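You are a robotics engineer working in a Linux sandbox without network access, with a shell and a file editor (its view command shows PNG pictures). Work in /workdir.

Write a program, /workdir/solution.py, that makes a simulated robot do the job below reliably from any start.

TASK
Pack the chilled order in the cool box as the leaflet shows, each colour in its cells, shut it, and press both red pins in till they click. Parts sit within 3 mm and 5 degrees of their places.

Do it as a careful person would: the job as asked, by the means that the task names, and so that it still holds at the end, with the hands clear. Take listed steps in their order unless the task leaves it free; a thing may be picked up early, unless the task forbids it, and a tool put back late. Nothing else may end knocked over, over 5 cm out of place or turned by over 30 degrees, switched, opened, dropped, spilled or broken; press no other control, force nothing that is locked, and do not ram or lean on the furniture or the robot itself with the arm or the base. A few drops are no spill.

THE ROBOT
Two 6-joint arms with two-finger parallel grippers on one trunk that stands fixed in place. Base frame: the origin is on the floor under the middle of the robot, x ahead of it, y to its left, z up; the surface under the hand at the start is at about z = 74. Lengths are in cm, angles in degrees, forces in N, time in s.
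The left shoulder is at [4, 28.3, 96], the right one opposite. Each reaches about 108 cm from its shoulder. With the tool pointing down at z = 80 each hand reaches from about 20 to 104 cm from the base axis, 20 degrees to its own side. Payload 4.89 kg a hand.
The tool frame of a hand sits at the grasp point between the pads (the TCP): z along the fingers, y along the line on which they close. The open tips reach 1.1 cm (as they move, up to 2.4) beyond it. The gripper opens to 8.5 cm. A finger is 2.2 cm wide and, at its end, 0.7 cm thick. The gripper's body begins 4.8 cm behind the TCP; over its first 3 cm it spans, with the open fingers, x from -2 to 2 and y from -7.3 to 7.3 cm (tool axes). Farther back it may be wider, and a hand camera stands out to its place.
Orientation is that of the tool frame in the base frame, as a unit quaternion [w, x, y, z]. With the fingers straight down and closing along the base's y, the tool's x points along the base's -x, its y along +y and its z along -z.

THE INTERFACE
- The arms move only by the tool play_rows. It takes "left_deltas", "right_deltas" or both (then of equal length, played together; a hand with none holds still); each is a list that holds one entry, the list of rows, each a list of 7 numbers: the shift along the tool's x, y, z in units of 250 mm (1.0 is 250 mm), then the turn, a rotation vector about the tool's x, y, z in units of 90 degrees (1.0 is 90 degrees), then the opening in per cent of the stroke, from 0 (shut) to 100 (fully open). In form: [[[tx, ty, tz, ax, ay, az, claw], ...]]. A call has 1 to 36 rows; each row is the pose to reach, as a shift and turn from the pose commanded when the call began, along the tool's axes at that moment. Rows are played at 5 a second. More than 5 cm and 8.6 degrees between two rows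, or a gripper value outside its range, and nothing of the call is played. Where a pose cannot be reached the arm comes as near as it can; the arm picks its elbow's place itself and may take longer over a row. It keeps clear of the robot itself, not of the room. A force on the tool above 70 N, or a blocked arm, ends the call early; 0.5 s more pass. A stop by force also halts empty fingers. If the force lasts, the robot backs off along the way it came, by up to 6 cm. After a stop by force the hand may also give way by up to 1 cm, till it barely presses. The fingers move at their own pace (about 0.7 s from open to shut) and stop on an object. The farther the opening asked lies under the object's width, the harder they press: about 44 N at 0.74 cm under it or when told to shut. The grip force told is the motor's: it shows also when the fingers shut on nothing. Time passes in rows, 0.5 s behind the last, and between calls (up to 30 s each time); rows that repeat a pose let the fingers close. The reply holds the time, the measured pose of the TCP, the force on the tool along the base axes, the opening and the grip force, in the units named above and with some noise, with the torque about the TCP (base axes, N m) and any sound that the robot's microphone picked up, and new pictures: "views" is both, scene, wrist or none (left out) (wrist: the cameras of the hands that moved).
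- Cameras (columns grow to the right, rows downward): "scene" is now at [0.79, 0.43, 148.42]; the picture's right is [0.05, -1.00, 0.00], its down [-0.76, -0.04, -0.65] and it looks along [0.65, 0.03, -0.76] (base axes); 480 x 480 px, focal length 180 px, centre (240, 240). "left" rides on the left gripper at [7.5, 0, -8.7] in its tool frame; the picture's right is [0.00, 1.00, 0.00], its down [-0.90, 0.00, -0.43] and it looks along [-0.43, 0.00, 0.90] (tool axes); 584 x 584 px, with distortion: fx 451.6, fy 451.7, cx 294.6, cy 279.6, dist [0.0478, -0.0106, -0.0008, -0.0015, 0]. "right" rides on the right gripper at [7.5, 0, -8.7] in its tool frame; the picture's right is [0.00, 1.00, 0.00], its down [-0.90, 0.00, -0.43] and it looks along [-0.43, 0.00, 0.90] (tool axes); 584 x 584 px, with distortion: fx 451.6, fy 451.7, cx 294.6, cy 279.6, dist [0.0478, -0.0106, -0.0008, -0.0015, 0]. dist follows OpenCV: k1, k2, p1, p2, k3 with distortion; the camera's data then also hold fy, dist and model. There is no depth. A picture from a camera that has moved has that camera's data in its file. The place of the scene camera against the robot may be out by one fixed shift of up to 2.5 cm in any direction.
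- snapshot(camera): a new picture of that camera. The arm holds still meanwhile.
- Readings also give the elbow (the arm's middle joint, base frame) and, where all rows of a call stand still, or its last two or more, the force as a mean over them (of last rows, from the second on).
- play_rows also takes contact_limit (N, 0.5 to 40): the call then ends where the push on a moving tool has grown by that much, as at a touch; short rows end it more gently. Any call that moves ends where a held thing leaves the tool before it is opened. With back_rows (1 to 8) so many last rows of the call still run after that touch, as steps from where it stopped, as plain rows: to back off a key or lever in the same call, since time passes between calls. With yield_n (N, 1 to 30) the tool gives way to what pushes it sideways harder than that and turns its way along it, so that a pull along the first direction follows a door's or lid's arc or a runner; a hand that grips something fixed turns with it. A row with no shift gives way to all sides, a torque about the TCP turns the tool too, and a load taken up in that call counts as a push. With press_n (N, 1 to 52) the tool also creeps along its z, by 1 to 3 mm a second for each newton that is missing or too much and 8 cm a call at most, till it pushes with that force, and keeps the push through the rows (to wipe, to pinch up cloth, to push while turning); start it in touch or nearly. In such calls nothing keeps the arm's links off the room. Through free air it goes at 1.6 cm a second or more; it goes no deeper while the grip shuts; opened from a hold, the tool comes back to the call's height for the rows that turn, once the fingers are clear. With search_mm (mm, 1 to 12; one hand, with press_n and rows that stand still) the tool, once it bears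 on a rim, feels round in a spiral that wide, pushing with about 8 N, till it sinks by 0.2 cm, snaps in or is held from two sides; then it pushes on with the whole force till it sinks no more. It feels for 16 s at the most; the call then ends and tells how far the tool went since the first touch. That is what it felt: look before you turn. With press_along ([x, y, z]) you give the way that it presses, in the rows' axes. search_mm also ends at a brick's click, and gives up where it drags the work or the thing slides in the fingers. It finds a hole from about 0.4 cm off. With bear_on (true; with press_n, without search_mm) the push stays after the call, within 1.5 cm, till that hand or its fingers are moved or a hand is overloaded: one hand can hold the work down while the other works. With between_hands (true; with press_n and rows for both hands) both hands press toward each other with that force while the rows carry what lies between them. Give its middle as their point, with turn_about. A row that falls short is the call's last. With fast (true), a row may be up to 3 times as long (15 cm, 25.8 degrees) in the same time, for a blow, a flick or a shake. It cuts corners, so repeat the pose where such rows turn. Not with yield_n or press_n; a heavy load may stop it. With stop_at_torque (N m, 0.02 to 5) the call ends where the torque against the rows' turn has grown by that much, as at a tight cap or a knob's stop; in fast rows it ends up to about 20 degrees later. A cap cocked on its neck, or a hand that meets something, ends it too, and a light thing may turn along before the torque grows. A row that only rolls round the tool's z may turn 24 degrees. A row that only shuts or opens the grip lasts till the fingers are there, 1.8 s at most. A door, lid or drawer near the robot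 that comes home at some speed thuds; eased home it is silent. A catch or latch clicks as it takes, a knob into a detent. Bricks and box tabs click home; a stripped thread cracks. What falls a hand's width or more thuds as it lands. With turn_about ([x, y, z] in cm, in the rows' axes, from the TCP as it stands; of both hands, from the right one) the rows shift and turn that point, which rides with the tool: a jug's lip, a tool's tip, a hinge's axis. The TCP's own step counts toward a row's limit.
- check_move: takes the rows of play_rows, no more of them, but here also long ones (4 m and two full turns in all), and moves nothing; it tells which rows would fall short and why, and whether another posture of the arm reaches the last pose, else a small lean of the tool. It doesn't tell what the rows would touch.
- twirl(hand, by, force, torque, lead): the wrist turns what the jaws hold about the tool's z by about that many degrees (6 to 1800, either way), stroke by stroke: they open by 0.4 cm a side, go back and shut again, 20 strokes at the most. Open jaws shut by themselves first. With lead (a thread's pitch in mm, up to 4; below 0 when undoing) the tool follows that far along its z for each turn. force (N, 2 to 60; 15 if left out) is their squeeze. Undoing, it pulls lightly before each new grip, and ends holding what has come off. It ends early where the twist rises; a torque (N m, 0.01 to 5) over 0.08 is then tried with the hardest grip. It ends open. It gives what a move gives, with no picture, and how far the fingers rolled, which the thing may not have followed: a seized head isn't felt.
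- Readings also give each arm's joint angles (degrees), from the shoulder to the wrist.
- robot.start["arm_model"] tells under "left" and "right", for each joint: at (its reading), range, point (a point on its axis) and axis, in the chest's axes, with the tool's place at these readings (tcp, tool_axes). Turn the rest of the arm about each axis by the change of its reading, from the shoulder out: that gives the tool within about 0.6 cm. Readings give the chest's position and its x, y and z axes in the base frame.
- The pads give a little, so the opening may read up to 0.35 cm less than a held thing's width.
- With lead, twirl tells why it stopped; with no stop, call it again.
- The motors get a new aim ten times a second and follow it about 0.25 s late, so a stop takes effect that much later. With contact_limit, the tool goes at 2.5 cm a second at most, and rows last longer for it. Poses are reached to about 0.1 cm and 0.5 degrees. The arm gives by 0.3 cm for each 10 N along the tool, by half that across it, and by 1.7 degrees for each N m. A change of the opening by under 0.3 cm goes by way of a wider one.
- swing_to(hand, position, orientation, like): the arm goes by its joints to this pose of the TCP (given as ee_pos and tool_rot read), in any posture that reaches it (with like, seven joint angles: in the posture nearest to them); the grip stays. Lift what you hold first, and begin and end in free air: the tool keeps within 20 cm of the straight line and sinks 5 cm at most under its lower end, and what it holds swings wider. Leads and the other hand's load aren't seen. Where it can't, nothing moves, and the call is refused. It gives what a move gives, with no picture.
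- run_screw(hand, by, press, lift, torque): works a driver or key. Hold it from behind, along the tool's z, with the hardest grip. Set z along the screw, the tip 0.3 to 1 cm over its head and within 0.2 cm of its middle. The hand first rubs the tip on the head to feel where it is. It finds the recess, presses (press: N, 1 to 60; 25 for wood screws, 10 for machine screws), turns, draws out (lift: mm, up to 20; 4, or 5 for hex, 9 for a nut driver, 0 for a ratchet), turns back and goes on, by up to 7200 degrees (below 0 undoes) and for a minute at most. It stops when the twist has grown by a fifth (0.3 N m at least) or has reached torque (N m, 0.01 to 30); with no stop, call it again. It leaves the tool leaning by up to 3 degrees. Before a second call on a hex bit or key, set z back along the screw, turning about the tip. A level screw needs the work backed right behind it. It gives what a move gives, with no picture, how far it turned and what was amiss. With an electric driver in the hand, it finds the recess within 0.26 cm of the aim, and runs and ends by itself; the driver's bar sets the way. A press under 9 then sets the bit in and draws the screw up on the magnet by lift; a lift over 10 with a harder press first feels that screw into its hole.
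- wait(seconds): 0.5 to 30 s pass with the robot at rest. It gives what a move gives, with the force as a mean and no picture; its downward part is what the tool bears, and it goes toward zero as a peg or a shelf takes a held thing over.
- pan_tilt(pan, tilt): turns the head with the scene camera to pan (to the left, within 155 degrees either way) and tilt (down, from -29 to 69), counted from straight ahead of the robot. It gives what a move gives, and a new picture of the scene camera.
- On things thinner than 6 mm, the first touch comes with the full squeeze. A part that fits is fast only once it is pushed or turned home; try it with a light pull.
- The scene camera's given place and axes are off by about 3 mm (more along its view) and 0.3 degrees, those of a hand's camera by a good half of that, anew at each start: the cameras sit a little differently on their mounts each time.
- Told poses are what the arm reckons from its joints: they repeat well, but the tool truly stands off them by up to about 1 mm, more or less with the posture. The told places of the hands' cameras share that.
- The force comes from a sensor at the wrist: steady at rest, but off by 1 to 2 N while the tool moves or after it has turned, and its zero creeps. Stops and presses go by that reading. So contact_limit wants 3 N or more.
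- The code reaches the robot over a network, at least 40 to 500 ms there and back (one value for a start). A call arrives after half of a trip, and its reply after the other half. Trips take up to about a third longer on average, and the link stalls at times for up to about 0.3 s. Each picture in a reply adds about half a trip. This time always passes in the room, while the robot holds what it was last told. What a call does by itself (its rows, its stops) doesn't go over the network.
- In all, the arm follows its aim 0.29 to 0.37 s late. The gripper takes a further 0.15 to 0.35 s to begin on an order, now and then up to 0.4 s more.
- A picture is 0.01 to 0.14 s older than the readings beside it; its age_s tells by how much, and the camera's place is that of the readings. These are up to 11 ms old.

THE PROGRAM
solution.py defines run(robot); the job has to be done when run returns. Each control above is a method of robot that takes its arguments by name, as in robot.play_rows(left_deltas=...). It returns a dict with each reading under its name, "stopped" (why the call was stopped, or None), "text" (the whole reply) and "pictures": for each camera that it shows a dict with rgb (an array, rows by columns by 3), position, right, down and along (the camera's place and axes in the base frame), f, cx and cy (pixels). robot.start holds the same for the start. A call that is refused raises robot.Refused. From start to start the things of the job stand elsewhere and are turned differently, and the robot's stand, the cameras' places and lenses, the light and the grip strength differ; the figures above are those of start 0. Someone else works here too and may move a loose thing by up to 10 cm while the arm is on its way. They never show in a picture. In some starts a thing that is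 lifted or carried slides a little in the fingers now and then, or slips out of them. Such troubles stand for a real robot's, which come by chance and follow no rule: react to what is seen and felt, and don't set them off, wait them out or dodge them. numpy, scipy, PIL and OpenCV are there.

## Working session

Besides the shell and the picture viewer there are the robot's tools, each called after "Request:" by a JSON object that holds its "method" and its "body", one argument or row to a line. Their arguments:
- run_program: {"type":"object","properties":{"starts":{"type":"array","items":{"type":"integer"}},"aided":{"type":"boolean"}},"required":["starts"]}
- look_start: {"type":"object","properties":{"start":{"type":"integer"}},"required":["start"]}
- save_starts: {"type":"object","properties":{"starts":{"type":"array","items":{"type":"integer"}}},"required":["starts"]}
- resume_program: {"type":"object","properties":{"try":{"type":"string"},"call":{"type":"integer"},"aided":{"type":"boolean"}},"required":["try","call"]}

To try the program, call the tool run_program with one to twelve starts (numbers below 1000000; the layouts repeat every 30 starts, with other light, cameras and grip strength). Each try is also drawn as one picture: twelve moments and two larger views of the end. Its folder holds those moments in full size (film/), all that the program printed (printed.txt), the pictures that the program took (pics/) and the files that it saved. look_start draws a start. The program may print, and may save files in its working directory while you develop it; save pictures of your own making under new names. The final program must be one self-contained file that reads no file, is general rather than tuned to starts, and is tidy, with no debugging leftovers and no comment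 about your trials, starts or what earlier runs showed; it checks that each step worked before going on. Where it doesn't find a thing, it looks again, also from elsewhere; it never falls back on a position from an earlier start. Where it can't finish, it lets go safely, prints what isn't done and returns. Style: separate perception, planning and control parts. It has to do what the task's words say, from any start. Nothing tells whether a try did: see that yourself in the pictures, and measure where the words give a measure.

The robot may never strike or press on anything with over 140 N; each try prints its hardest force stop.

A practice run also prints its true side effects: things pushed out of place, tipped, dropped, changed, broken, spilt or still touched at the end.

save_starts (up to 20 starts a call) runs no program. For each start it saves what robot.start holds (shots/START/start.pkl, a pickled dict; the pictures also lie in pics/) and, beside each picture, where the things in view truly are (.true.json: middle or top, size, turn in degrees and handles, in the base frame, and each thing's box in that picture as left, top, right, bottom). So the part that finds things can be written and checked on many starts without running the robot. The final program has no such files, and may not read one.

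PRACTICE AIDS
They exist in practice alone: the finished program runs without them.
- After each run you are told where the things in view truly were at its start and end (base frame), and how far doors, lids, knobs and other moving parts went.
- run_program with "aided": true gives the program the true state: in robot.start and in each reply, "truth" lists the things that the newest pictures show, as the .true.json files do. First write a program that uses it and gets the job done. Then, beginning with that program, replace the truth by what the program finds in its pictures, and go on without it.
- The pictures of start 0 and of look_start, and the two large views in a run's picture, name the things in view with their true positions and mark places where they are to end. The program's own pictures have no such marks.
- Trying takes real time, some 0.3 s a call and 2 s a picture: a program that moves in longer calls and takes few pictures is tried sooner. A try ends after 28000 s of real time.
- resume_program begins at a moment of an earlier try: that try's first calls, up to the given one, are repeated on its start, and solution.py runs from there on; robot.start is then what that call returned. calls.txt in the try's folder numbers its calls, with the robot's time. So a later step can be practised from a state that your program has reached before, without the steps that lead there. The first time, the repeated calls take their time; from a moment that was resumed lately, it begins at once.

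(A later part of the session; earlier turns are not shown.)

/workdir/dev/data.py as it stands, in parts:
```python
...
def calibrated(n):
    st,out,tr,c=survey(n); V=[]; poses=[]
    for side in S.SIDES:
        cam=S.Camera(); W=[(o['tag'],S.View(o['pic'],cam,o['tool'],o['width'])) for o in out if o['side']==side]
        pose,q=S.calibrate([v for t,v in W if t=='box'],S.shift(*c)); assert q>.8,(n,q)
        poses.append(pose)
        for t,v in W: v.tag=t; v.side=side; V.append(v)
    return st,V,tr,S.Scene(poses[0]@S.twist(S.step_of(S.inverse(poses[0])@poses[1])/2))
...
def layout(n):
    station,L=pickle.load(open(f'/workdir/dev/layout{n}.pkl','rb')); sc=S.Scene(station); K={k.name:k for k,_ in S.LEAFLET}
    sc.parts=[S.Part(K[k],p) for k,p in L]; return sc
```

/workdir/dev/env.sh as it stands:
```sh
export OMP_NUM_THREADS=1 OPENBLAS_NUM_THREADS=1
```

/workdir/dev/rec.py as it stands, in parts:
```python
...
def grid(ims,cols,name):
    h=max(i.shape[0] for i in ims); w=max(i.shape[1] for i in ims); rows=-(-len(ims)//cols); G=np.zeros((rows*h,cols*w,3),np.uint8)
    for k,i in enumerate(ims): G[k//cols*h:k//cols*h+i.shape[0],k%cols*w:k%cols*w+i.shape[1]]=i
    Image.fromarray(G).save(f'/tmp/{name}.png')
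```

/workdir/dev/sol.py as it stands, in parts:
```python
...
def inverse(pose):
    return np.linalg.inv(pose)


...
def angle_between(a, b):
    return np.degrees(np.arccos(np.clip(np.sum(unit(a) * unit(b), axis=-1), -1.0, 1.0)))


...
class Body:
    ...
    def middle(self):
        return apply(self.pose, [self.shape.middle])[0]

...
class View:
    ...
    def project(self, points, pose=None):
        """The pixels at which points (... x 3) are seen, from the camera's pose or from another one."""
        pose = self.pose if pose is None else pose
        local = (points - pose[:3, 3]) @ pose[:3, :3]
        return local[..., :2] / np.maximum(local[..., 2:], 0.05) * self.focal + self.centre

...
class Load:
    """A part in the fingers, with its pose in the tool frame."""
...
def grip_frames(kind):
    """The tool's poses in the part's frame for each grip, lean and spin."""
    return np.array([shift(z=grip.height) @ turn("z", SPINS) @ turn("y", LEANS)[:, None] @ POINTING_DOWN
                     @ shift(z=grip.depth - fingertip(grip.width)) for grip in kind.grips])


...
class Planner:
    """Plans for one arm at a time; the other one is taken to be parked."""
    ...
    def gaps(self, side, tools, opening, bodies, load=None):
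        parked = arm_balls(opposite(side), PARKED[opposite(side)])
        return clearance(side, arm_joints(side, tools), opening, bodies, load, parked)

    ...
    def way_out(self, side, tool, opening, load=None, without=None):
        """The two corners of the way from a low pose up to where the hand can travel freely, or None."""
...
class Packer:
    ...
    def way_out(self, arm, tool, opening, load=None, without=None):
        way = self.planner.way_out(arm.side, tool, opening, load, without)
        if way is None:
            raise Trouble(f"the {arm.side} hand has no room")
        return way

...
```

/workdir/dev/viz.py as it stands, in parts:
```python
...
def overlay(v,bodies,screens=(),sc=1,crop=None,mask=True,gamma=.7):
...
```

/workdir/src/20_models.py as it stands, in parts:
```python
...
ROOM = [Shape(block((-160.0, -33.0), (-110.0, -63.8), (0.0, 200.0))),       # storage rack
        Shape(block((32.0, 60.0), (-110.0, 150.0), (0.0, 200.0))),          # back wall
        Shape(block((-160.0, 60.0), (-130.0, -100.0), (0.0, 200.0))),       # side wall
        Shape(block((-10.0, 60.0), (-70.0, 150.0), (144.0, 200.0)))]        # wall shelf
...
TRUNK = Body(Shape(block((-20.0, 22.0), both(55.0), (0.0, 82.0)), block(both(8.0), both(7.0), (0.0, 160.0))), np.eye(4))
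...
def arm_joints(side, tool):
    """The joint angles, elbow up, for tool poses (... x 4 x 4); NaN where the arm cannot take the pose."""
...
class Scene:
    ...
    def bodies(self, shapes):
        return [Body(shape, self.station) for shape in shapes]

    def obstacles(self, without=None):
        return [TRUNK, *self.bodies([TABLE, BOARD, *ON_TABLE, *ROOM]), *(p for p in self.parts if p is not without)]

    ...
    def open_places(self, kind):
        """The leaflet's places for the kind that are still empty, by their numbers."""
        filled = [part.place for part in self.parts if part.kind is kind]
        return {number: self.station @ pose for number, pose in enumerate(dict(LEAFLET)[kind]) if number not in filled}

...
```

```bash
cd /workdir/dev && . ./env.sh && cat > t_why.py <<'E'
from t_plan import *
def name(sc,b):
    if isinstance(b,S.Part): return b.kind.name[:4]
    for k,v in dict(trunk=S.TRUNK.shape,table=S.TABLE,board=S.BOARD,box=S.BOX,leaf=S.LEAFLET_STAND,rack=S.ROOM[0],back=S.ROOM[1],side=S.ROOM[2],shelf=S.ROOM[3],clut=S.CLUTTER).items():
        if b.shape is v: return k
    return 'fit'
def why(sc,p,leans,grips=None):
  P=S.Planner(sc); T=p.pose@S.grip_frames(p.kind)
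  for g,grip in enumerate(p.kind.grips):
   if grips and g not in grips: continue
   for side in S.SIDES:
    out=[]
    for l in leans:
      li=int(np.argmin(abs(S.LEANS-l))); t=T[g,li]; ok=(abs(t[:,2,1])<.2)&(S.angle_between(t[:,:3,2],-S.UP)<91)&np.isin(S.SPINS,grip.spins or S.SPINS)
      for tool in t[ok]:
        if np.isnan(S.arm_joints(side,tool)[0]): out.append(f'{l}:ik'); continue
        G=[(P.gaps(side,tool[None],grip.width+.6,[b])[0],name(sc,b)) for b in sc.obstacles()]; w=min(G)
        out.append(f'{l}:{w[1]}{w[0]:.1f}'+('' if w[0]<.05 or P.way_out(side,tool,grip.width+.6,S.Load(p.kind,grip,S.inverse(tool)@p.pose),p) else 'X'))
    print(g,side,*out)
if __name__=='__main__':
  n,nm=int(sys.argv[1]),sys.argv[2]; sc=layout(n)
  for kind,goals in S.LEAFLET:
    if kind.name.startswith(nm): break
    for g,pose in sc.open_places(kind).items():
        p=[p for p in sc.parts if p.kind is kind and not p.packed][0]; p.pose=pose; p.place=g
  for p in sc.parts:
    if p.kind is kind and p.tilt>20 and p.middle[1]<0: why(sc,p,[-120,-105,-90,-75,-60,-45,45,60,75,90,105,120])
E
python3 t_why.py 3 ice; python3 t_why.py 7 pin; python3 - <<'E'
from data import *; import pickle; from viz import *; from rec import grid
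st,V,tr,sc=calibrated(7); sc=layout(7); p=[p for p in sc.parts if p.kind is S.PIN and p.tilt>20][0]
ims=[overlay(v,[p]+sc.bodies(S.FITTINGS),sc=3,crop=500) for v in V if np.all(abs(v.project(p.middle)-292)<250)]
grid(ims[:3],3,'a')
E
```

```text
0 left -120:ik -105:ik -90:ik -75:ik -60:ik -45:ik 45:ik 60:ik 75:ik 90:ik 105:ik 120:ik
0 right -120:temp0.0 -105:rack-0.0 -90:rack-2.8 -75:rack-5.6 -60:rack-8.4 -45:rack-11.0 45:rack-11.0 60:rack-8.4 75:rack-5.6 90:rack-2.8 105:rack-0.0 120:temp0.0
1 left -120:ik -105:ik -90:ik -75:ik -60:ik -45:ik 45:ik 60:ik 75:ik 90:ik 105:ik 120:ik
1 right -120:temp-0.7 -105:ice 0.3X -90:rack-2.4 -75:rack-5.2 -60:rack-7.9 -45:rack-10.5 45:rack-10.5 60:rack-7.9 75:rack-5.2 90:rack-2.4 105:ice 0.3X 120:temp-0.7
2 left
2 right
3 left
3 right
0 left -120:fit-0.4 -105:fit-0.4 -90:fit-0.3 -75:fit-0.3 -60:fit-0.3 -45:lid-2.2 45:lid-2.2 60:box-0.5 75:fit-0.3 90:fit-0.3 105:fit-0.4 120:fit-0.4
0 right -120:fit-0.4 -105:fit-0.4 -90:fit-0.3 -75:fit-0.3 -60:fit-0.3 -45:lid-2.2 45:lid-2.2 60:box-0.5 75:fit-0.3 90:fit-0.3 105:fit-0.4 120:fit-0.4
1 left -120:fit-0.4 -105:fit-0.3 -90:fit-0.2 -75:fit-0.2 -60:fit-0.2 -45:lid-2.0 45:lid-2.0 60:box-0.6 75:fit-0.2 90:fit-0.2 105:fit-0.3 120:fit-0.4
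1 right -120:fit-0.4 -105:fit-0.3 -90:fit-0.2 -75:fit-0.2 -60:fit-0.2 -45:lid-2.0 45:lid-2.0 60:box-0.6 75:fit-0.2 90:fit-0.2 105:fit-0.3 120:fit-0.4
2 left -120:fit-0.2 -105:fit-0.2 -90:fit-0.2 -75:fit-0.2 -60:fit-0.0 -45:lid-1.9 45:lid-1.9 60:box-0.9 75:fit-0.2 90:fit-0.2 105:fit-0.2 120:fit-0.2
2 right -120:fit-0.2 -105:fit-0.2 -90:fit-0.2 -75:fit-0.2 -60:fit-0.0 -45:lid-1.9 45:lid-1.9 60:box-0.9 75:fit-0.2 90:fit-0.2 105:fit-0.2 120:fit-0.2
```

View /tmp/a.png

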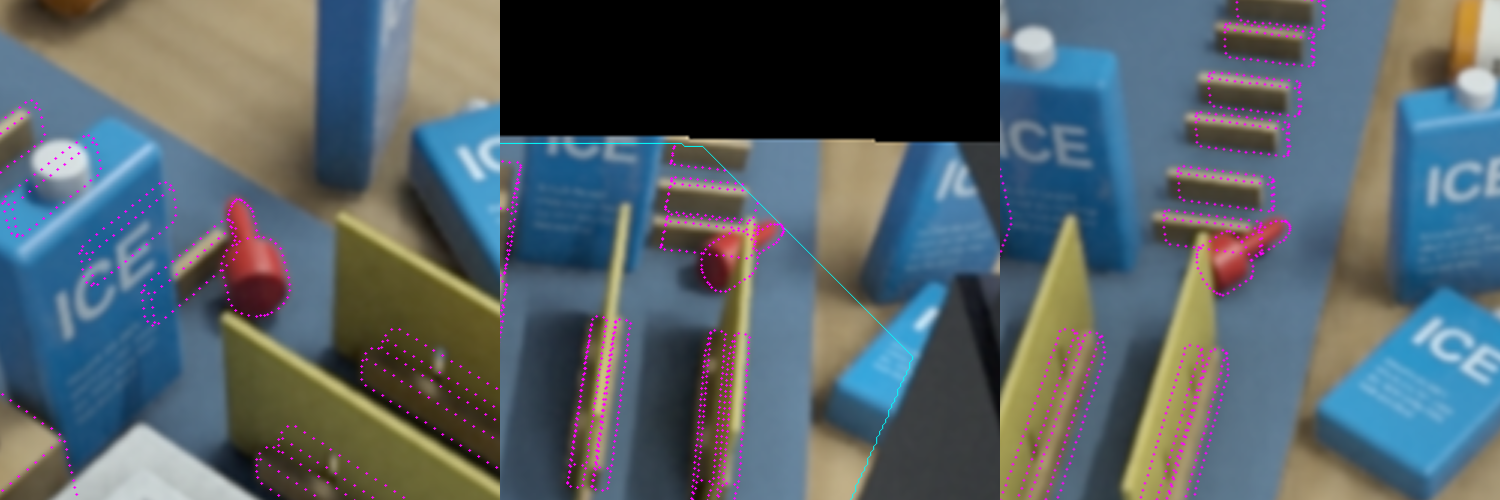

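```bash
cd /workdir && wc -l src/*.py && cat src/00*.py src/10_geometry.py src/20_models.py
```

```text
  241 src/10_geometry.py
  326 src/20_models.py
  452 src/30_perception.py
  350 src/40_planning.py
  105 src/50_control.py
  267 src/60_job.py
 1741 total
"""Packs the chilled order into the cool box as its leaflet shows, shuts it and pins the lid.

Lengths are in cm, angles in degrees, forces in N. A pose is a 4 x 4 matrix. The "station" frame
has its origin on the floor under the middle of the cool box, x away from the robot, y to the left.

The file has five parts: geometry, models, perception, planning and control; the job comes last.
"""
from dataclasses import dataclass
from functools import cached_property, lru_cache
from itertools import product, takewhile

import cv2
import numpy as np
from scipy.sparse.csgraph import dijkstra
from scipy.spatial import ConvexHull
from scipy.spatial.transform import Rotation

# ======================================================================================
# Geometry
# ======================================================================================

UP = np.array([0.0, 0.0, 1.0])


def unit(v):
    return v / np.maximum(np.linalg.norm(v, axis=-1, keepdims=True), 1e-12)


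def shift(x=0.0, y=0.0, z=0.0):
    pose = np.eye(4)
    pose[:3, 3] = x, y, z
    return pose


def turn(axis, degrees):
    """The rotation about 'x', 'y' or 'z' as a pose; an array of angles gives an array of poses."""
    angle = np.radians(degrees)
    i, j = {"x": (1, 2), "y": (2, 0), "z": (0, 1)}[axis]
    pose = np.broadcast_to(np.eye(4), np.shape(angle) + (4, 4)).copy()
    pose[..., i, i] = pose[..., j, j] = np.cos(angle)
    pose[..., j, i] = np.sin(angle)
    pose[..., i, j] = -np.sin(angle)
    return pose


def twist(step):
    """The pose that shifts by step[:3] and turns by the rotation vector step[3:] (radians)."""
    pose = shift(*step[:3])
    pose[:3, :3] = Rotation.from_rotvec(step[3:]).as_matrix()
    return pose


def step_of(pose):
    """The inverse of twist."""
    return np.r_[pose[:3, 3], Rotation.from_matrix(pose[:3, :3]).as_rotvec()]


def inverse(pose):
    return np.linalg.inv(pose)


def apply(pose, points):
    """Points (n x 3) carried by one pose or by an array of poses."""
    return np.asarray(points, float) @ np.swapaxes(pose[..., :3, :3], -1, -2) + pose[..., None, :3, 3]


def moved(pose, offset):
    """The pose shifted along the base axes."""
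    return shift(*offset) @ pose


def at_height(pose, z):
    return moved(pose, (z - pose[2, 3]) * UP)


def angle_between(a, b):
    return np.degrees(np.arccos(np.clip(np.sum(unit(a) * unit(b), axis=-1), -1.0, 1.0)))


def straight(start, end, spacing=4.0, turn_spacing=7.0):
    """Evenly spaced poses on the straight way from start (left out) to end."""
    step = step_of(inverse(start) @ end)
    count = int(max(np.linalg.norm(step[:3]) / spacing, np.degrees(np.linalg.norm(step[3:])) / turn_spacing)) + 1
    return np.array([start @ twist(step * k / count) for k in range(1, count + 1)])


class Piece:
    """A convex piece of one colour (tone)."""

    def __init__(self, points, tone):
        points = np.unique(np.round(points, 6), axis=0)
        hull = ConvexHull(points)
        self.tone = tone
        self.corners = points[hull.vertices]
        self.planes = np.unique(hull.equations.round(5) + 0.0, axis=0)
        self.facets = points[hull.simplices]
        self.normals = normals = hull.equations[:, :3]
        self.edges = np.array([
            [*points[np.delete(simplex, k)], normals[face], normals[other]]
            for face, simplex in enumerate(hull.simplices)
            for k, other in enumerate(hull.neighbors[face])
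            if face < other and normals[face] @ normals[other] < 0.9999])

    def distance(self, points):
        """A lower bound on the distance of the points from the piece; below zero inside it."""
        return (points @ self.planes[:, :3].T + self.planes[:, 3]).max(axis=-1)

    def hides(self, points, eye, skin=0.03):
        """Whether the piece lies between each point and the eye."""
        near = points @ self.planes[:, :3].T + self.planes[:, 3] + skin
        slope = self.planes[:, :3] @ eye + self.planes[:, 3] + skin - near
        crossing = -near / np.where(np.abs(slope) < 1e-9, 1e-9, slope)
        enters = np.where(slope <= -1e-9, crossing, 0.0).max(axis=1)
        leaves = np.where(slope > -1e-9, crossing, 1.0).min(axis=1)
        return np.maximum(enters, 0.0) < np.minimum(leaves, 1.0)


def block(xs, ys, zs, tone=None, rounding=0.0):
    """A box between the given bounds, with rounded edges if asked for."""
    bounds = np.sort([xs, ys, zs], axis=1)
    octant = unit(np.array([d for d in product(range(3), repeat=3) if sum(d) == 2] + [(1, 1, 1)], float))
    points = [bounds.mean(axis=1) + np.array(signs) * (np.ptp(bounds, axis=1) / 2 + rounding * (octant - 1))
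              for signs in product((-1, 1), repeat=3)]
    return Piece(np.vstack(points), tone)


def lathe(profile, tone, x=0.0, y=0.0, sides=24):
    """A piece turned about the upright through x, y; the profile lists (radius, height)."""
    angles = np.linspace(0, 2 * np.pi, sides, endpoint=False)
    return Piece([(x + r * np.cos(a), y + r * np.sin(a), z) for r, z in profile for a in angles], tone)


def both(half):
    return -half, half


class Shape:
    """A rigid thing made of convex pieces."""

    def __init__(self, *pieces):
        self.pieces = pieces
        self.corners = np.vstack([piece.corners for piece in pieces])
        self.low, self.high = self.corners.min(axis=0), self.corners.max(axis=0)
        self.middle = (self.low + self.high) / 2
        self.radius = np.linalg.norm(self.corners - self.middle, axis=1).max()

    def distance(self, points):
        return np.min([piece.distance(points) for piece in self.pieces], axis=0)

    def hides(self, points, eye):
        return np.any([piece.hides(points, eye) for piece in self.pieces], axis=0)

    @cached_property
    def edge_samples(self):
        """Points on the edges, with direction, both face normals, the length stood for and the piece's number."""
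        rows = []
        for number, piece in enumerate(self.pieces):
            for a, b, first, second in piece.edges:
                length = np.linalg.norm(b - a)
                count = int(length / 0.35) + 1
                rows += [np.r_[a + (b - a) * (k + 0.5) / count, unit(b - a), first, second, length / count, number]
                         for k in range(count)]
        rows = np.array(rows)
        across = 0.02 * unit(rows[:, 6:9] - rows[:, 9:12])
        seam = np.zeros(len(rows), bool)
        for number, piece in enumerate(self.pieces):
            alike = np.array([other.tone == piece.tone for other in self.pieces])[rows[:, 13].astype(int)]
            covered = np.minimum(piece.distance(rows[:, :3] + across), piece.distance(rows[:, :3] - across)) < -0.005
            seam |= covered & alike & (rows[:, 13] != number)
        return rows[~seam]

    @cached_property
    def patches(self):
        """The outer surface in equal patches: their places, normals and tones."""
        facets = np.vstack([piece.facets for piece in self.pieces])
        normals = np.vstack([piece.normals for piece in self.pieces])
        tones = np.concatenate([[piece.tone] * len(piece.facets) for piece in self.pieces])
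        areas = np.linalg.norm(np.cross(facets[:, 1] - facets[:, 0], facets[:, 2] - facets[:, 0]), axis=1) / 2
        count = 1500
        chance = np.random.default_rng(0)
        chosen = chance.choice(len(facets), count, p=areas / areas.sum())
        places = np.einsum("nk,nkj->nj", chance.dirichlet(np.ones(3), count), facets[chosen])
        outer = np.flatnonzero(self.distance(places + 0.03 * normals[chosen]) > 0.0)
        spread, apart = [], np.full(len(outer), np.inf)
        for _ in range(160):
            spread.append(outer[np.argmax(apart)])
            apart = np.minimum(apart, np.linalg.norm(places[outer] - places[spread[-1]], axis=1))
        return places[spread], normals[chosen][spread], tones[chosen][spread]

    @cached_property
    def skin(self):
        """Well spread points on the surface, for collision checks."""
        points = np.vstack([self.corners, self.edge_samples[:, :3]])
        _, first = np.unique(np.round(points / max(0.6, self.radius / 7)), axis=0, return_index=True)
        return points[first]


class Body:
    """A shape at a pose."""

    def __init__(self, shape, pose):
        self.shape, self.pose = shape, pose

    @property
    def middle(self):
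        return apply(self.pose, [self.shape.middle])[0]

    @property
    def bounds(self):
        corners = apply(self.pose, self.shape.corners)
        return corners.min(axis=0), corners.max(axis=0)

    def distance(self, points, radii=0.0, far=3.0):
        """The gap between the body and each of the balls, counted up to far."""
        local = apply(inverse(self.pose), points)
        radii = np.broadcast_to(radii, len(local))
        gap = np.full(len(local), far)
        near = np.maximum(self.shape.low - local, local - self.shape.high).max(axis=1) < radii + far
        if near.any():
            gap[near] = np.minimum(self.shape.distance(local[near]) - radii[near], far)
        return gap

    def off_sight(self, points, eye):
        """How far the lines from the eye to the points pass from the ball around the body."""
        sight, middle = points - eye, self.middle - eye
        reach = np.clip(sight @ middle / np.sum(sight ** 2, axis=1), 0.0, 1.0)
        return np.linalg.norm(reach[:, None] * sight - middle, axis=1) - self.shape.radius

    def may_hide(self, other, eye):
        return self.off_sight(other.middle[None], eye)[0] < other.shape.radius

    def hides(self, points, eye):
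        """Whether the body lies between each point and the eye."""
        near = self.off_sight(points, eye) < 0
        hidden = np.zeros(len(points), bool)
        if near.any():
            back = inverse(self.pose)
            hidden[near] = self.shape.hides(apply(back, points[near]), apply(back, [eye])[0])
        return hidden


# ======================================================================================
# Models: the parts, the station, the leaflet's plan and the robot
# ======================================================================================

TABLE_Z, BOARD_Z, FLOOR_Z, LID_Z = 74.0, 75.2, 76.8, 82.8
WALL_Z, RIM_Z, LIP_Z = 81.75, 82.7, 83.5       # of the box's rounded edges, as they look
TABLE_X, TABLE_Y = (-48.7, 30.0), (-61.5, 57.8)
BOARD_X, BOARD_Y = (-23.1, 10.5), (-43.8, 39.65)
CELL_PITCH, HOLE_Y, LID_EAR = 4.2, 13.8, 1.35
PIN_TRAVEL = 1.0            # from where a pin rests in its hole to where it is pressed home
STRIP_RACKS = {"brown strip": [(-14.0, 8.5), (-19.0, 8.5)], "yellow strip": [(-14.0, -8.0), (-19.0, -8.0)]}
PIN_HOLDERS, HOLDER_Z = [(-7.5, -17.5), (7.5, -17.5)], 78.2


@dataclass(frozen=True)
class Grip:
    """A place where the pads may close on a part: on its axis, at this height."""
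    height: float
    width: float
    depth: float                # from that place to the fingertips
    spins: tuple = ()           # the hand's possible turns about the axis; none listed means any


@dataclass(frozen=True, eq=False)
class Kind:
    """A kind of part. Its frame has the origin under its foot and z along its upright axis."""
    name: str
    tone: str
    shape: Shape
    grips: tuple
    rests: tuple                # the ways it can rest on a level surface, as rotations
    is_round: bool
    entry: float                # how deep it sits in its place
    lean_limit: float = 35.0    # of the hand against its axis while it is put in

    def resting(self, rest, x, y, yaw, surface):
        """Its pose with its middle over x, y, resting on a surface of that height."""
        pose = turn("z", yaw) @ rest
        middle = apply(pose, [self.shape.middle])[0]
        return moved(pose, (x - middle[0], y - middle[1], surface - apply(pose, self.shape.corners)[:, 2].min()))


UPRIGHT, ON_SIDE, ON_EDGE = np.eye(4), turn("y", 90), turn("x", 90)


def juice_bottle(name, tone):
    shape = Shape(lathe([(1.52, 0.0), (1.78, 0.3), (1.78, 1.15)], tone),
                  lathe([(1.79, 1.15), (1.79, 4.25)], "white"),
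                  lathe([(1.78, 4.25), (1.78, 5.45), (1.35, 6.35), (0.85, 7.2)], tone),
                  lathe([(1.2, 7.2), (1.2, 8.7), (1.1, 8.8)], tone))
    return Kind(name, tone, shape, (Grip(8.0, 2.4, 0.85), Grip(4.6, 3.56, 1.0)), (UPRIGHT, ON_SIDE), True, 5.0)


def grid_strip(name, tone, length, slots):
    """A strip along x, with two slots between the given heights."""
    half, cut = length / 2, CELL_PITCH / 2
    web = (0.0, slots[0]) if slots[0] > 0 else (slots[1], 5.0)
    teeth = [(-half, -cut - 0.18), both(cut - 0.18), (cut + 0.18, half)]
    shape = Shape(block(both(half), both(0.15), web, tone), *[block(xs, both(0.15), slots, tone) for xs in teeth])
    return Kind(name, tone, shape, (Grip(4.1, 0.3, 0.9, (0, 180)),), (UPRIGHT, ON_EDGE), False, 5.0, 20.0)


def hole(x, y, z):
    return lathe([(0.45, z - 0.02), (0.45, z)], "hole", x, y, sides=16)


def ears(zs):
    """The two ears of the box or the lid, with their holes."""
    return [piece for side in (-1, 1) for piece in (block(both(2.0), (side * 11.6, side * 15.3), zs, "white"),
                                                    hole(0.0, side * HOLE_Y, zs[1]))]


CARROT = juice_bottle("carrot juice", "orange")
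KALE = juice_bottle("kale juice", "green")
BEET = juice_bottle("beet juice", "purple")
LOGGER = Kind("temperature logger", "dark",
              Shape(lathe([(1.42, 0.0), (1.73, 0.3), (1.73, 5.8), (1.19, 6.6)], "dark"),
                    lathe([(1.19, 6.6), (1.19, 8.4), (1.0, 8.6)], "dark")),
              (Grip(7.8, 2.4, 0.85), Grip(4.6, 3.46, 1.0)), (UPRIGHT, ON_SIDE), True, 5.0)
ICE = Kind("ice block", "ice",
           Shape(block(both(1.05), both(2.8), (0.0, 8.4), "ice", rounding=0.42),
                 lathe([(0.68, 8.4), (0.68, 9.05)], "white", sides=16)),
           (Grip(7.55, 2.1, 0.7, (90, 270)), Grip(6.6, 2.1, 1.2, (90, 270)), Grip(6.6, 5.6, 0.7, (0, 180)),
            Grip(6.6, 5.6, 0.3, (0, 180))),
           (UPRIGHT, ON_SIDE, ON_EDGE), False, 6.75, 25.0)
BROWN = grid_strip("brown strip", "brown", 13.25, (2.5, 5.0))
YELLOW = grid_strip("yellow strip", "yellow", 12.15, (0.0, 2.5))
LID = Kind("lid", "white",
           Shape(block(both(8.33), both(11.62), (0.0, 5.03), "white"),
                 block(both(1.17), both(4.97), (5.03, 7.0), "white"), *ears((0.0, LID_EAR))),
           (Grip(6.3, 2.4, 0.9, (90, 270)),), (UPRIGHT,), False, 3.2, 20.0)
PIN = Kind("pin", "red",
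           Shape(lathe([(0.23, 0.0), (0.4, 0.45), (0.4, 2.6)], "red", sides=16),
                 lathe([(1.0, 2.6), (1.0, 3.9), (0.9, 4.0)], "red")),
           (Grip(3.2, 2.0, 0.8), Grip(3.3, 2.0, 0.55), Grip(3.5, 2.0, 0.3)), (UPRIGHT, ON_SIDE), True, 2.6, 55.0)


def cell(row, column):
    return shift(row * CELL_PITCH, column * CELL_PITCH, FLOOR_Z)


# The leaflet's steps in their order: a kind of part and its places in the station frame.
LEAFLET = [
    (BROWN, [cell(side / 2, 0) @ turn("z", 90) for side in (1, -1)]),
    (YELLOW, [cell(0, side / 2) for side in (1, -1)]),
    (ICE, [shift(x, y, FLOOR_Z) @ turn("z", 90) for y in (8.3, -8.3) for x in (3.23, -3.23)]),
    (LOGGER, [cell(0, 0)]),
    (KALE, [cell(1, 0), cell(-1, 0)]),
    (BEET, [cell(0, 1), cell(0, -1)]),
    (CARROT, [cell(row, column) for row in (1, -1) for column in (1, -1)]),
    (LID, [shift(0, 0, LID_Z)]),
    (PIN, [shift(0, side * HOLE_Y, LID_Z + LID_EAR - PIN.entry + PIN_TRAVEL) for side in (-1, 1)]),
]

# The racks and holders in which the parts stand that cannot safely stand by themselves.
SOCKETS = {kind: [shift(x, y, BOARD_Z) @ turn("z", 90) for x, y in STRIP_RACKS[kind.name]] for kind in (BROWN, YELLOW)}
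SOCKETS[PIN] = [shift(x, y, HOLDER_Z - PIN.entry) for x, y in PIN_HOLDERS]


def cool_box():
    pieces = [block(both(8.33), both(11.62), (BOARD_Z, FLOOR_Z), "white"), *ears((RIM_Z - 1.4, RIM_Z))]
    for s in (-1, 1):
        pieces += [block((s * 6.17, s * 8.33), both(11.62), (BOARD_Z, RIM_Z), "white"),
                   block(both(8.33), (s * 9.45, s * 11.62), (BOARD_Z, RIM_Z), "white"),
                   block((s * 6.17, s * 6.93), both(10.2), (RIM_Z, LIP_Z), "white"),
                   block(both(6.93), (s * 9.45, s * 10.2), (RIM_Z, LIP_Z), "white"),
                   block(both(6.17), (s * 6.67, s * 7.15), (FLOOR_Z, WALL_Z), "white"),
                   block(both(0.3), (s * 7.15, s * 9.45), (FLOOR_Z, WALL_Z), "white")]
        pieces += [block(xs, (s * 6.15, s * 6.67), (FLOOR_Z, WALL_Z), "white")
                   for xs in ((-6.17, -2.28), both(1.92), (2.28, 6.17))]
    return Shape(*pieces)


def fittings():
    """The wooden things on the board: strip racks, ice racks, pin holders and the box's corner blocks."""
    shapes = [Shape(*[block((x + s * 0.2, x + s * 0.8), (y - 4.4, y + 4.4), (BOARD_Z, 76.3), "wood") for s in (-1, 1)])
              for places in STRIP_RACKS.values() for x, y in places]
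    shapes.append(Shape(*[block((-19.8, -15.8), (y - 0.22, y + 0.22), (BOARD_Z, 76.5), "wood")
                          for first in (-19.15, -25.3, -31.4, -37.55) for y in (first, first - 2.68)]))
    shapes += [Shape(block((x - 1.6, x + 1.6), (y - 1.6, y + 1.6), (BOARD_Z, HOLDER_Z), "wood"), hole(x, y, HOLDER_Z))
               for x, y in PIN_HOLDERS]
    shapes += [Shape(block((a * 8.4, a * 9.4), (b * 9.0, b * 12.7), (BOARD_Z, 77.2), "wood"),
                     block((a * 5.7, a * 9.4), (b * 11.7, b * 12.7), (BOARD_Z, 77.2), "wood"))
               for a, b in product((-1, 1), repeat=2)]
    return shapes


BOX = cool_box()
TABLE = Shape(block((TABLE_X[0], TABLE_X[1] + 10), (TABLE_Y[0], 150.0), (60.0, TABLE_Z), "wood"))
BOARD = Shape(block(BOARD_X, BOARD_Y, (TABLE_Z, BOARD_Z), "mat"))
LEAFLET_STAND = Shape(Piece([(x, y, z) for y in (-22.8, 19.2) for x, z in ((11.2, 74.0), (25.8, 100.6), (30.0, 74.0))],
                            "white"))
ROOM = [Shape(block((-160.0, -33.0), (-110.0, -63.8), (0.0, 200.0))),       # storage rack
        Shape(block((32.0, 60.0), (-110.0, 150.0), (0.0, 200.0))),          # back wall
        Shape(block((-160.0, 60.0), (-130.0, -100.0), (0.0, 200.0))),       # side wall
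        Shape(block((-10.0, 60.0), (-70.0, 150.0), (144.0, 200.0)))]        # wall shelf
FITTINGS = fittings()
ON_TABLE = [BOX, LEAFLET_STAND, *FITTINGS]
LID_HOLES = [Shape(hole(0.0, side * HOLE_Y, LID_Z + LID_EAR)) for side in (-1, 1)]
CLUTTER = Shape(block(TABLE_X, TABLE_Y, (TABLE_Z, 85.0)))                   # where loose things may be

SIDES = {"left": 1, "right": -1}
UPPER_ARM, FOREARM, ARM_OFFSET, WRIST_LINK, HAND_LINK = 42.5, 39.2, 13.4, 10.0, 24.2
JOINT_LOW = np.array([-100.0, -60.0, 14.0, -50.0, 22.0, -168.0])
JOINT_HIGH = np.array([100.0, 100.0, 152.0, 260.0, 158.0, 168.0])
STROKE = 8.5
POINTING_DOWN = turn("y", 180)
CAMERA_MOUNT = shift(7.5, 0.0, -8.7) @ turn("y", -25.4) @ turn("z", 90)
TRUNK = Body(Shape(block((-20.0, 22.0), both(55.0), (0.0, 82.0)), block(both(8.0), both(7.0), (0.0, 160.0))), np.eye(4))


def shoulder(side):
    return np.array([6.0, 42.0 * SIDES[side], 96.0])


def arm_frames(side, joints):
    """The frames at the shoulder, elbow, first wrist joint and tool, for joint angles (... x 6)."""
    s, q = SIDES[side], np.moveaxis(np.asarray(joints, float), -1, 0)
    upper = shift(*shoulder(side)) @ turn("z", -s * q[0]) @ turn("y", q[1])
    elbow = upper @ shift(z=UPPER_ARM) @ turn("y", q[2])
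    wrist = elbow @ shift(0, -s * ARM_OFFSET, FOREARM) @ turn("y", -q[3])
    tool = (wrist @ shift(WRIST_LINK) @ turn("x", s * q[4]) @ turn("y", q[5]) @ turn("x", s * 90) @ turn("z", 180)
            @ shift(z=HAND_LINK))
    return upper, elbow, wrist, tool


def arm_joints(side, tool):
    """The joint angles, elbow up, for tool poses (... x 4 x 4); NaN where the arm cannot take the pose."""
    s, along = SIDES[side], tool[..., :3, 2]
    centre = tool[..., :3, 3] - HAND_LINK * along - shoulder(side)
    with np.errstate(invalid="ignore"):
        pan = (np.arctan2(centre[..., 1], centre[..., 0])
               + s * np.arcsin(ARM_OFFSET / np.hypot(centre[..., 0], centre[..., 1])))
        ahead = np.stack([np.cos(pan), np.sin(pan), 0 * pan], axis=-1)
        across = np.cross(UP, ahead)
        link = unit(np.cross(along, across))
        wrist = centre - WRIST_LINK * link
        out, high = np.sum(wrist * ahead, axis=-1), wrist[..., 2]
        bend = np.arccos((out ** 2 + high ** 2 - UPPER_ARM ** 2 - FOREARM ** 2) / (2 * UPPER_ARM * FOREARM))
        lift = np.arctan2(out, high) - np.arctan2(FOREARM * np.sin(bend), UPPER_ARM + FOREARM * np.cos(bend))
        pitch = lift + bend + np.arctan2(link[..., 2], np.sum(link * ahead, axis=-1))
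        sway = np.arccos(-s * np.sum(along * across, axis=-1))
        roll = -s * np.arctan2(np.sum(link * tool[..., :3, 1], axis=-1), -np.sum(link * tool[..., :3, 0], axis=-1))
        joints = np.degrees(np.stack([-s * pan, lift, bend, pitch, sway, roll], axis=-1))
        possible = np.all((joints >= JOINT_LOW) & (joints <= JOINT_HIGH), axis=-1)
    return np.where(possible[..., None], joints, np.nan)


def fingertip(opening):
    """How far the fingertips reach beyond the TCP."""
    return float(np.interp(opening, [0.0, 1.2, 2.4, 4.0, 5.6, 7.0, 8.5], [2.39, 2.42, 2.38, 2.23, 1.96, 1.6, 1.07]))


@lru_cache(maxsize=None)
def hand_balls(opening):
    """Balls (x, y, z, radius) in the tool frame that fill the gripper, with its camera."""
    half, tip = opening / 2, fingertip(opening)
    knuckle, heel = np.array([half + 0.9, tip - 4.4]), np.array([half + 2.5, tip - 4.9])
    crank = np.array([5.4 + opening * 0.13, -6.4 - opening * 0.3])
    finger = [(x, half + y, tip, 0.0) for x in (-1.1, 0.0, 1.1) for y in (0.0, 0.7)]
    finger += [(x, half + 0.35, tip - z, 0.35) for x in (-0.78, 0.0, 0.78) for z in (0.35, 1.0, 1.7, 2.4, 3.2)]
    finger += [(x, half + 0.95, tip - z, 0.35) for x in (-0.35, 0.35) for z in (1.05, 1.8, 2.6, 3.3)]
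    finger += [(x, *(knuckle + k * ((1.3, -6.8) - knuckle)), 0.85) for x in (-1.2, 0.0, 1.2) for k in (0, 0.3, 0.6)]
    finger += [(x, *(heel + k * (crank - heel)), 0.95) for x in (-0.6, 0.6) for k in (0, 0.25, 0.5, 0.75, 1)]
    body = [(0.0, y, -6.9, 2.2) for y in (-2.2, 0.0, 2.2)] + [(0.0, 0.0, -z, 4.4) for z in (12, 15, 18)]
    body += [(-4.3, y, -z, 1.9) for y in (-0.8, 0.8) for z in (8.4, 10.3)]
    camera = [(5.3, 0.0, -11.0, 1.5)] + [(8.1, y, -9.2, 2.3) for y in (-1.0, 1.0)]
    return np.array(finger + [(x, -y, z, r) for x, y, z, r in finger] + body + camera)


def link_balls(side, joints):
    """Centres (... x n x 3) and radii of balls that fill the arm's links with a margin; the wrist comes first."""
    s = SIDES[side]
    upper, elbow, wrist, tool = arm_frames(side, joints)
    groups = [(tool, [(0, 0, -z) for z in (21, 24, 27)], 5.0),
              (wrist, [(x, 0, 0) for x in (-2, 2, 6)] + [(0, s * y, 0) for y in (4, 8, 12, 15)], 5.0),
              (elbow, [(0, -s * 0.7, z) for z in np.linspace(8, FOREARM, 11)], 5.0),
              (upper, [(0, -s * y, UPPER_ARM) for y in (0, 7, 14)], 7.0),
              (upper, [(0, -s * 13.8, z) for z in np.linspace(0, 36, 7)], 6.5)]
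    return (np.concatenate([apply(frame, centres) for frame, centres, _ in groups], axis=-2),
            np.concatenate([np.full(len(centres), radius) for _, centres, radius in groups]))


class Part(Body):
    """A part of the order, where it was last seen."""

    def __init__(self, kind, pose):
        super().__init__(kind.shape, pose)
        self.kind = kind
        self.place = None       # the number of the leaflet's place that it has been packed into

    @property
    def packed(self):
        return self.place is not None

    @property
    def tilt(self):
        return angle_between(self.pose[:3, 2], UP)


class Scene:
    """What is known of the workplace: where the station is, and the parts found so far."""

    def __init__(self, station):
        self.station = station
        self.parts = []

    def bodies(self, shapes):
        return [Body(shape, self.station) for shape in shapes]

    def obstacles(self, without=None):
        return [TRUNK, *self.bodies([TABLE, BOARD, *ON_TABLE, *ROOM]), *(p for p in self.parts if p is not without)]

    def screens(self, without=None):
        return [body for body in self.bodies(ON_TABLE) + self.parts if body is not without]

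    def landmark(self, kind, pose):
        """The box, hole or rack into which a part goes to take this pose; None if it goes onto the table."""
        if self.at_box(pose) and kind is not PIN:
            return Body(BOX, self.station)
        if kind in SOCKETS and pose[2, 2] > 0.9:
            return min(self.bodies(FITTINGS + LID_HOLES), key=lambda body: np.linalg.norm(body.middle - pose[:3, 3]))
        return None

    def next_kind(self):
        """The kind of part that the leaflet asks for next; None when all are packed."""
        return next((kind for kind, _ in LEAFLET if self.open_places(kind)), None)

    def missing(self, kind):
        return len(dict(LEAFLET)[kind]) - sum(part.kind is kind for part in self.parts)

    def open_places(self, kind):
        """The leaflet's places for the kind that are still empty, by their numbers."""
        filled = [part.place for part in self.parts if part.kind is kind]
        return {number: self.station @ pose for number, pose in enumerate(dict(LEAFLET)[kind]) if number not in filled}

    def local(self, points):
        return apply(inverse(self.station), points)

    def spread(self, xs, ys, z, count=25):
        """Points all over a level rectangle of the station."""
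        return apply(self.station, list(product(np.linspace(*xs, count), np.linspace(*ys, count), [z])))

    def at_box(self, pose):
        """Whether a part at this pose is in or on the box."""
        x, y, z = self.local([pose[:3, 3]])[0]
        return abs(x) < BOX.high[0] and abs(y) < BOX.high[1] and z > FLOOR_Z - 0.3

    def on_table(self, point):
        x, y, _ = self.local([point])[0]
        return TABLE_X[0] < x < TABLE_X[1] and TABLE_Y[0] < y < TABLE_Y[1]

    def off_board(self, points):
        """How far the points lie outside the board, seen from above; below zero over it."""
        x, y, _ = self.local(points).T
        return np.max([BOARD_X[0] - x, x - BOARD_X[1], BOARD_Y[0] - y, y - BOARD_Y[1]], axis=0)

    def surface(self, point):
        """The height of the board or the table under a point."""
        return BOARD_Z if self.off_board([point])[0] < 0 else TABLE_Z

    def may_bear(self, points, surface):
        """Whether things roughly over these points could rest on a surface of that height."""
        return self.off_board(points) * (1 if surface == BOARD_Z else -1) < 1.5

cat: 'src/00*.py': No such file or directory
```

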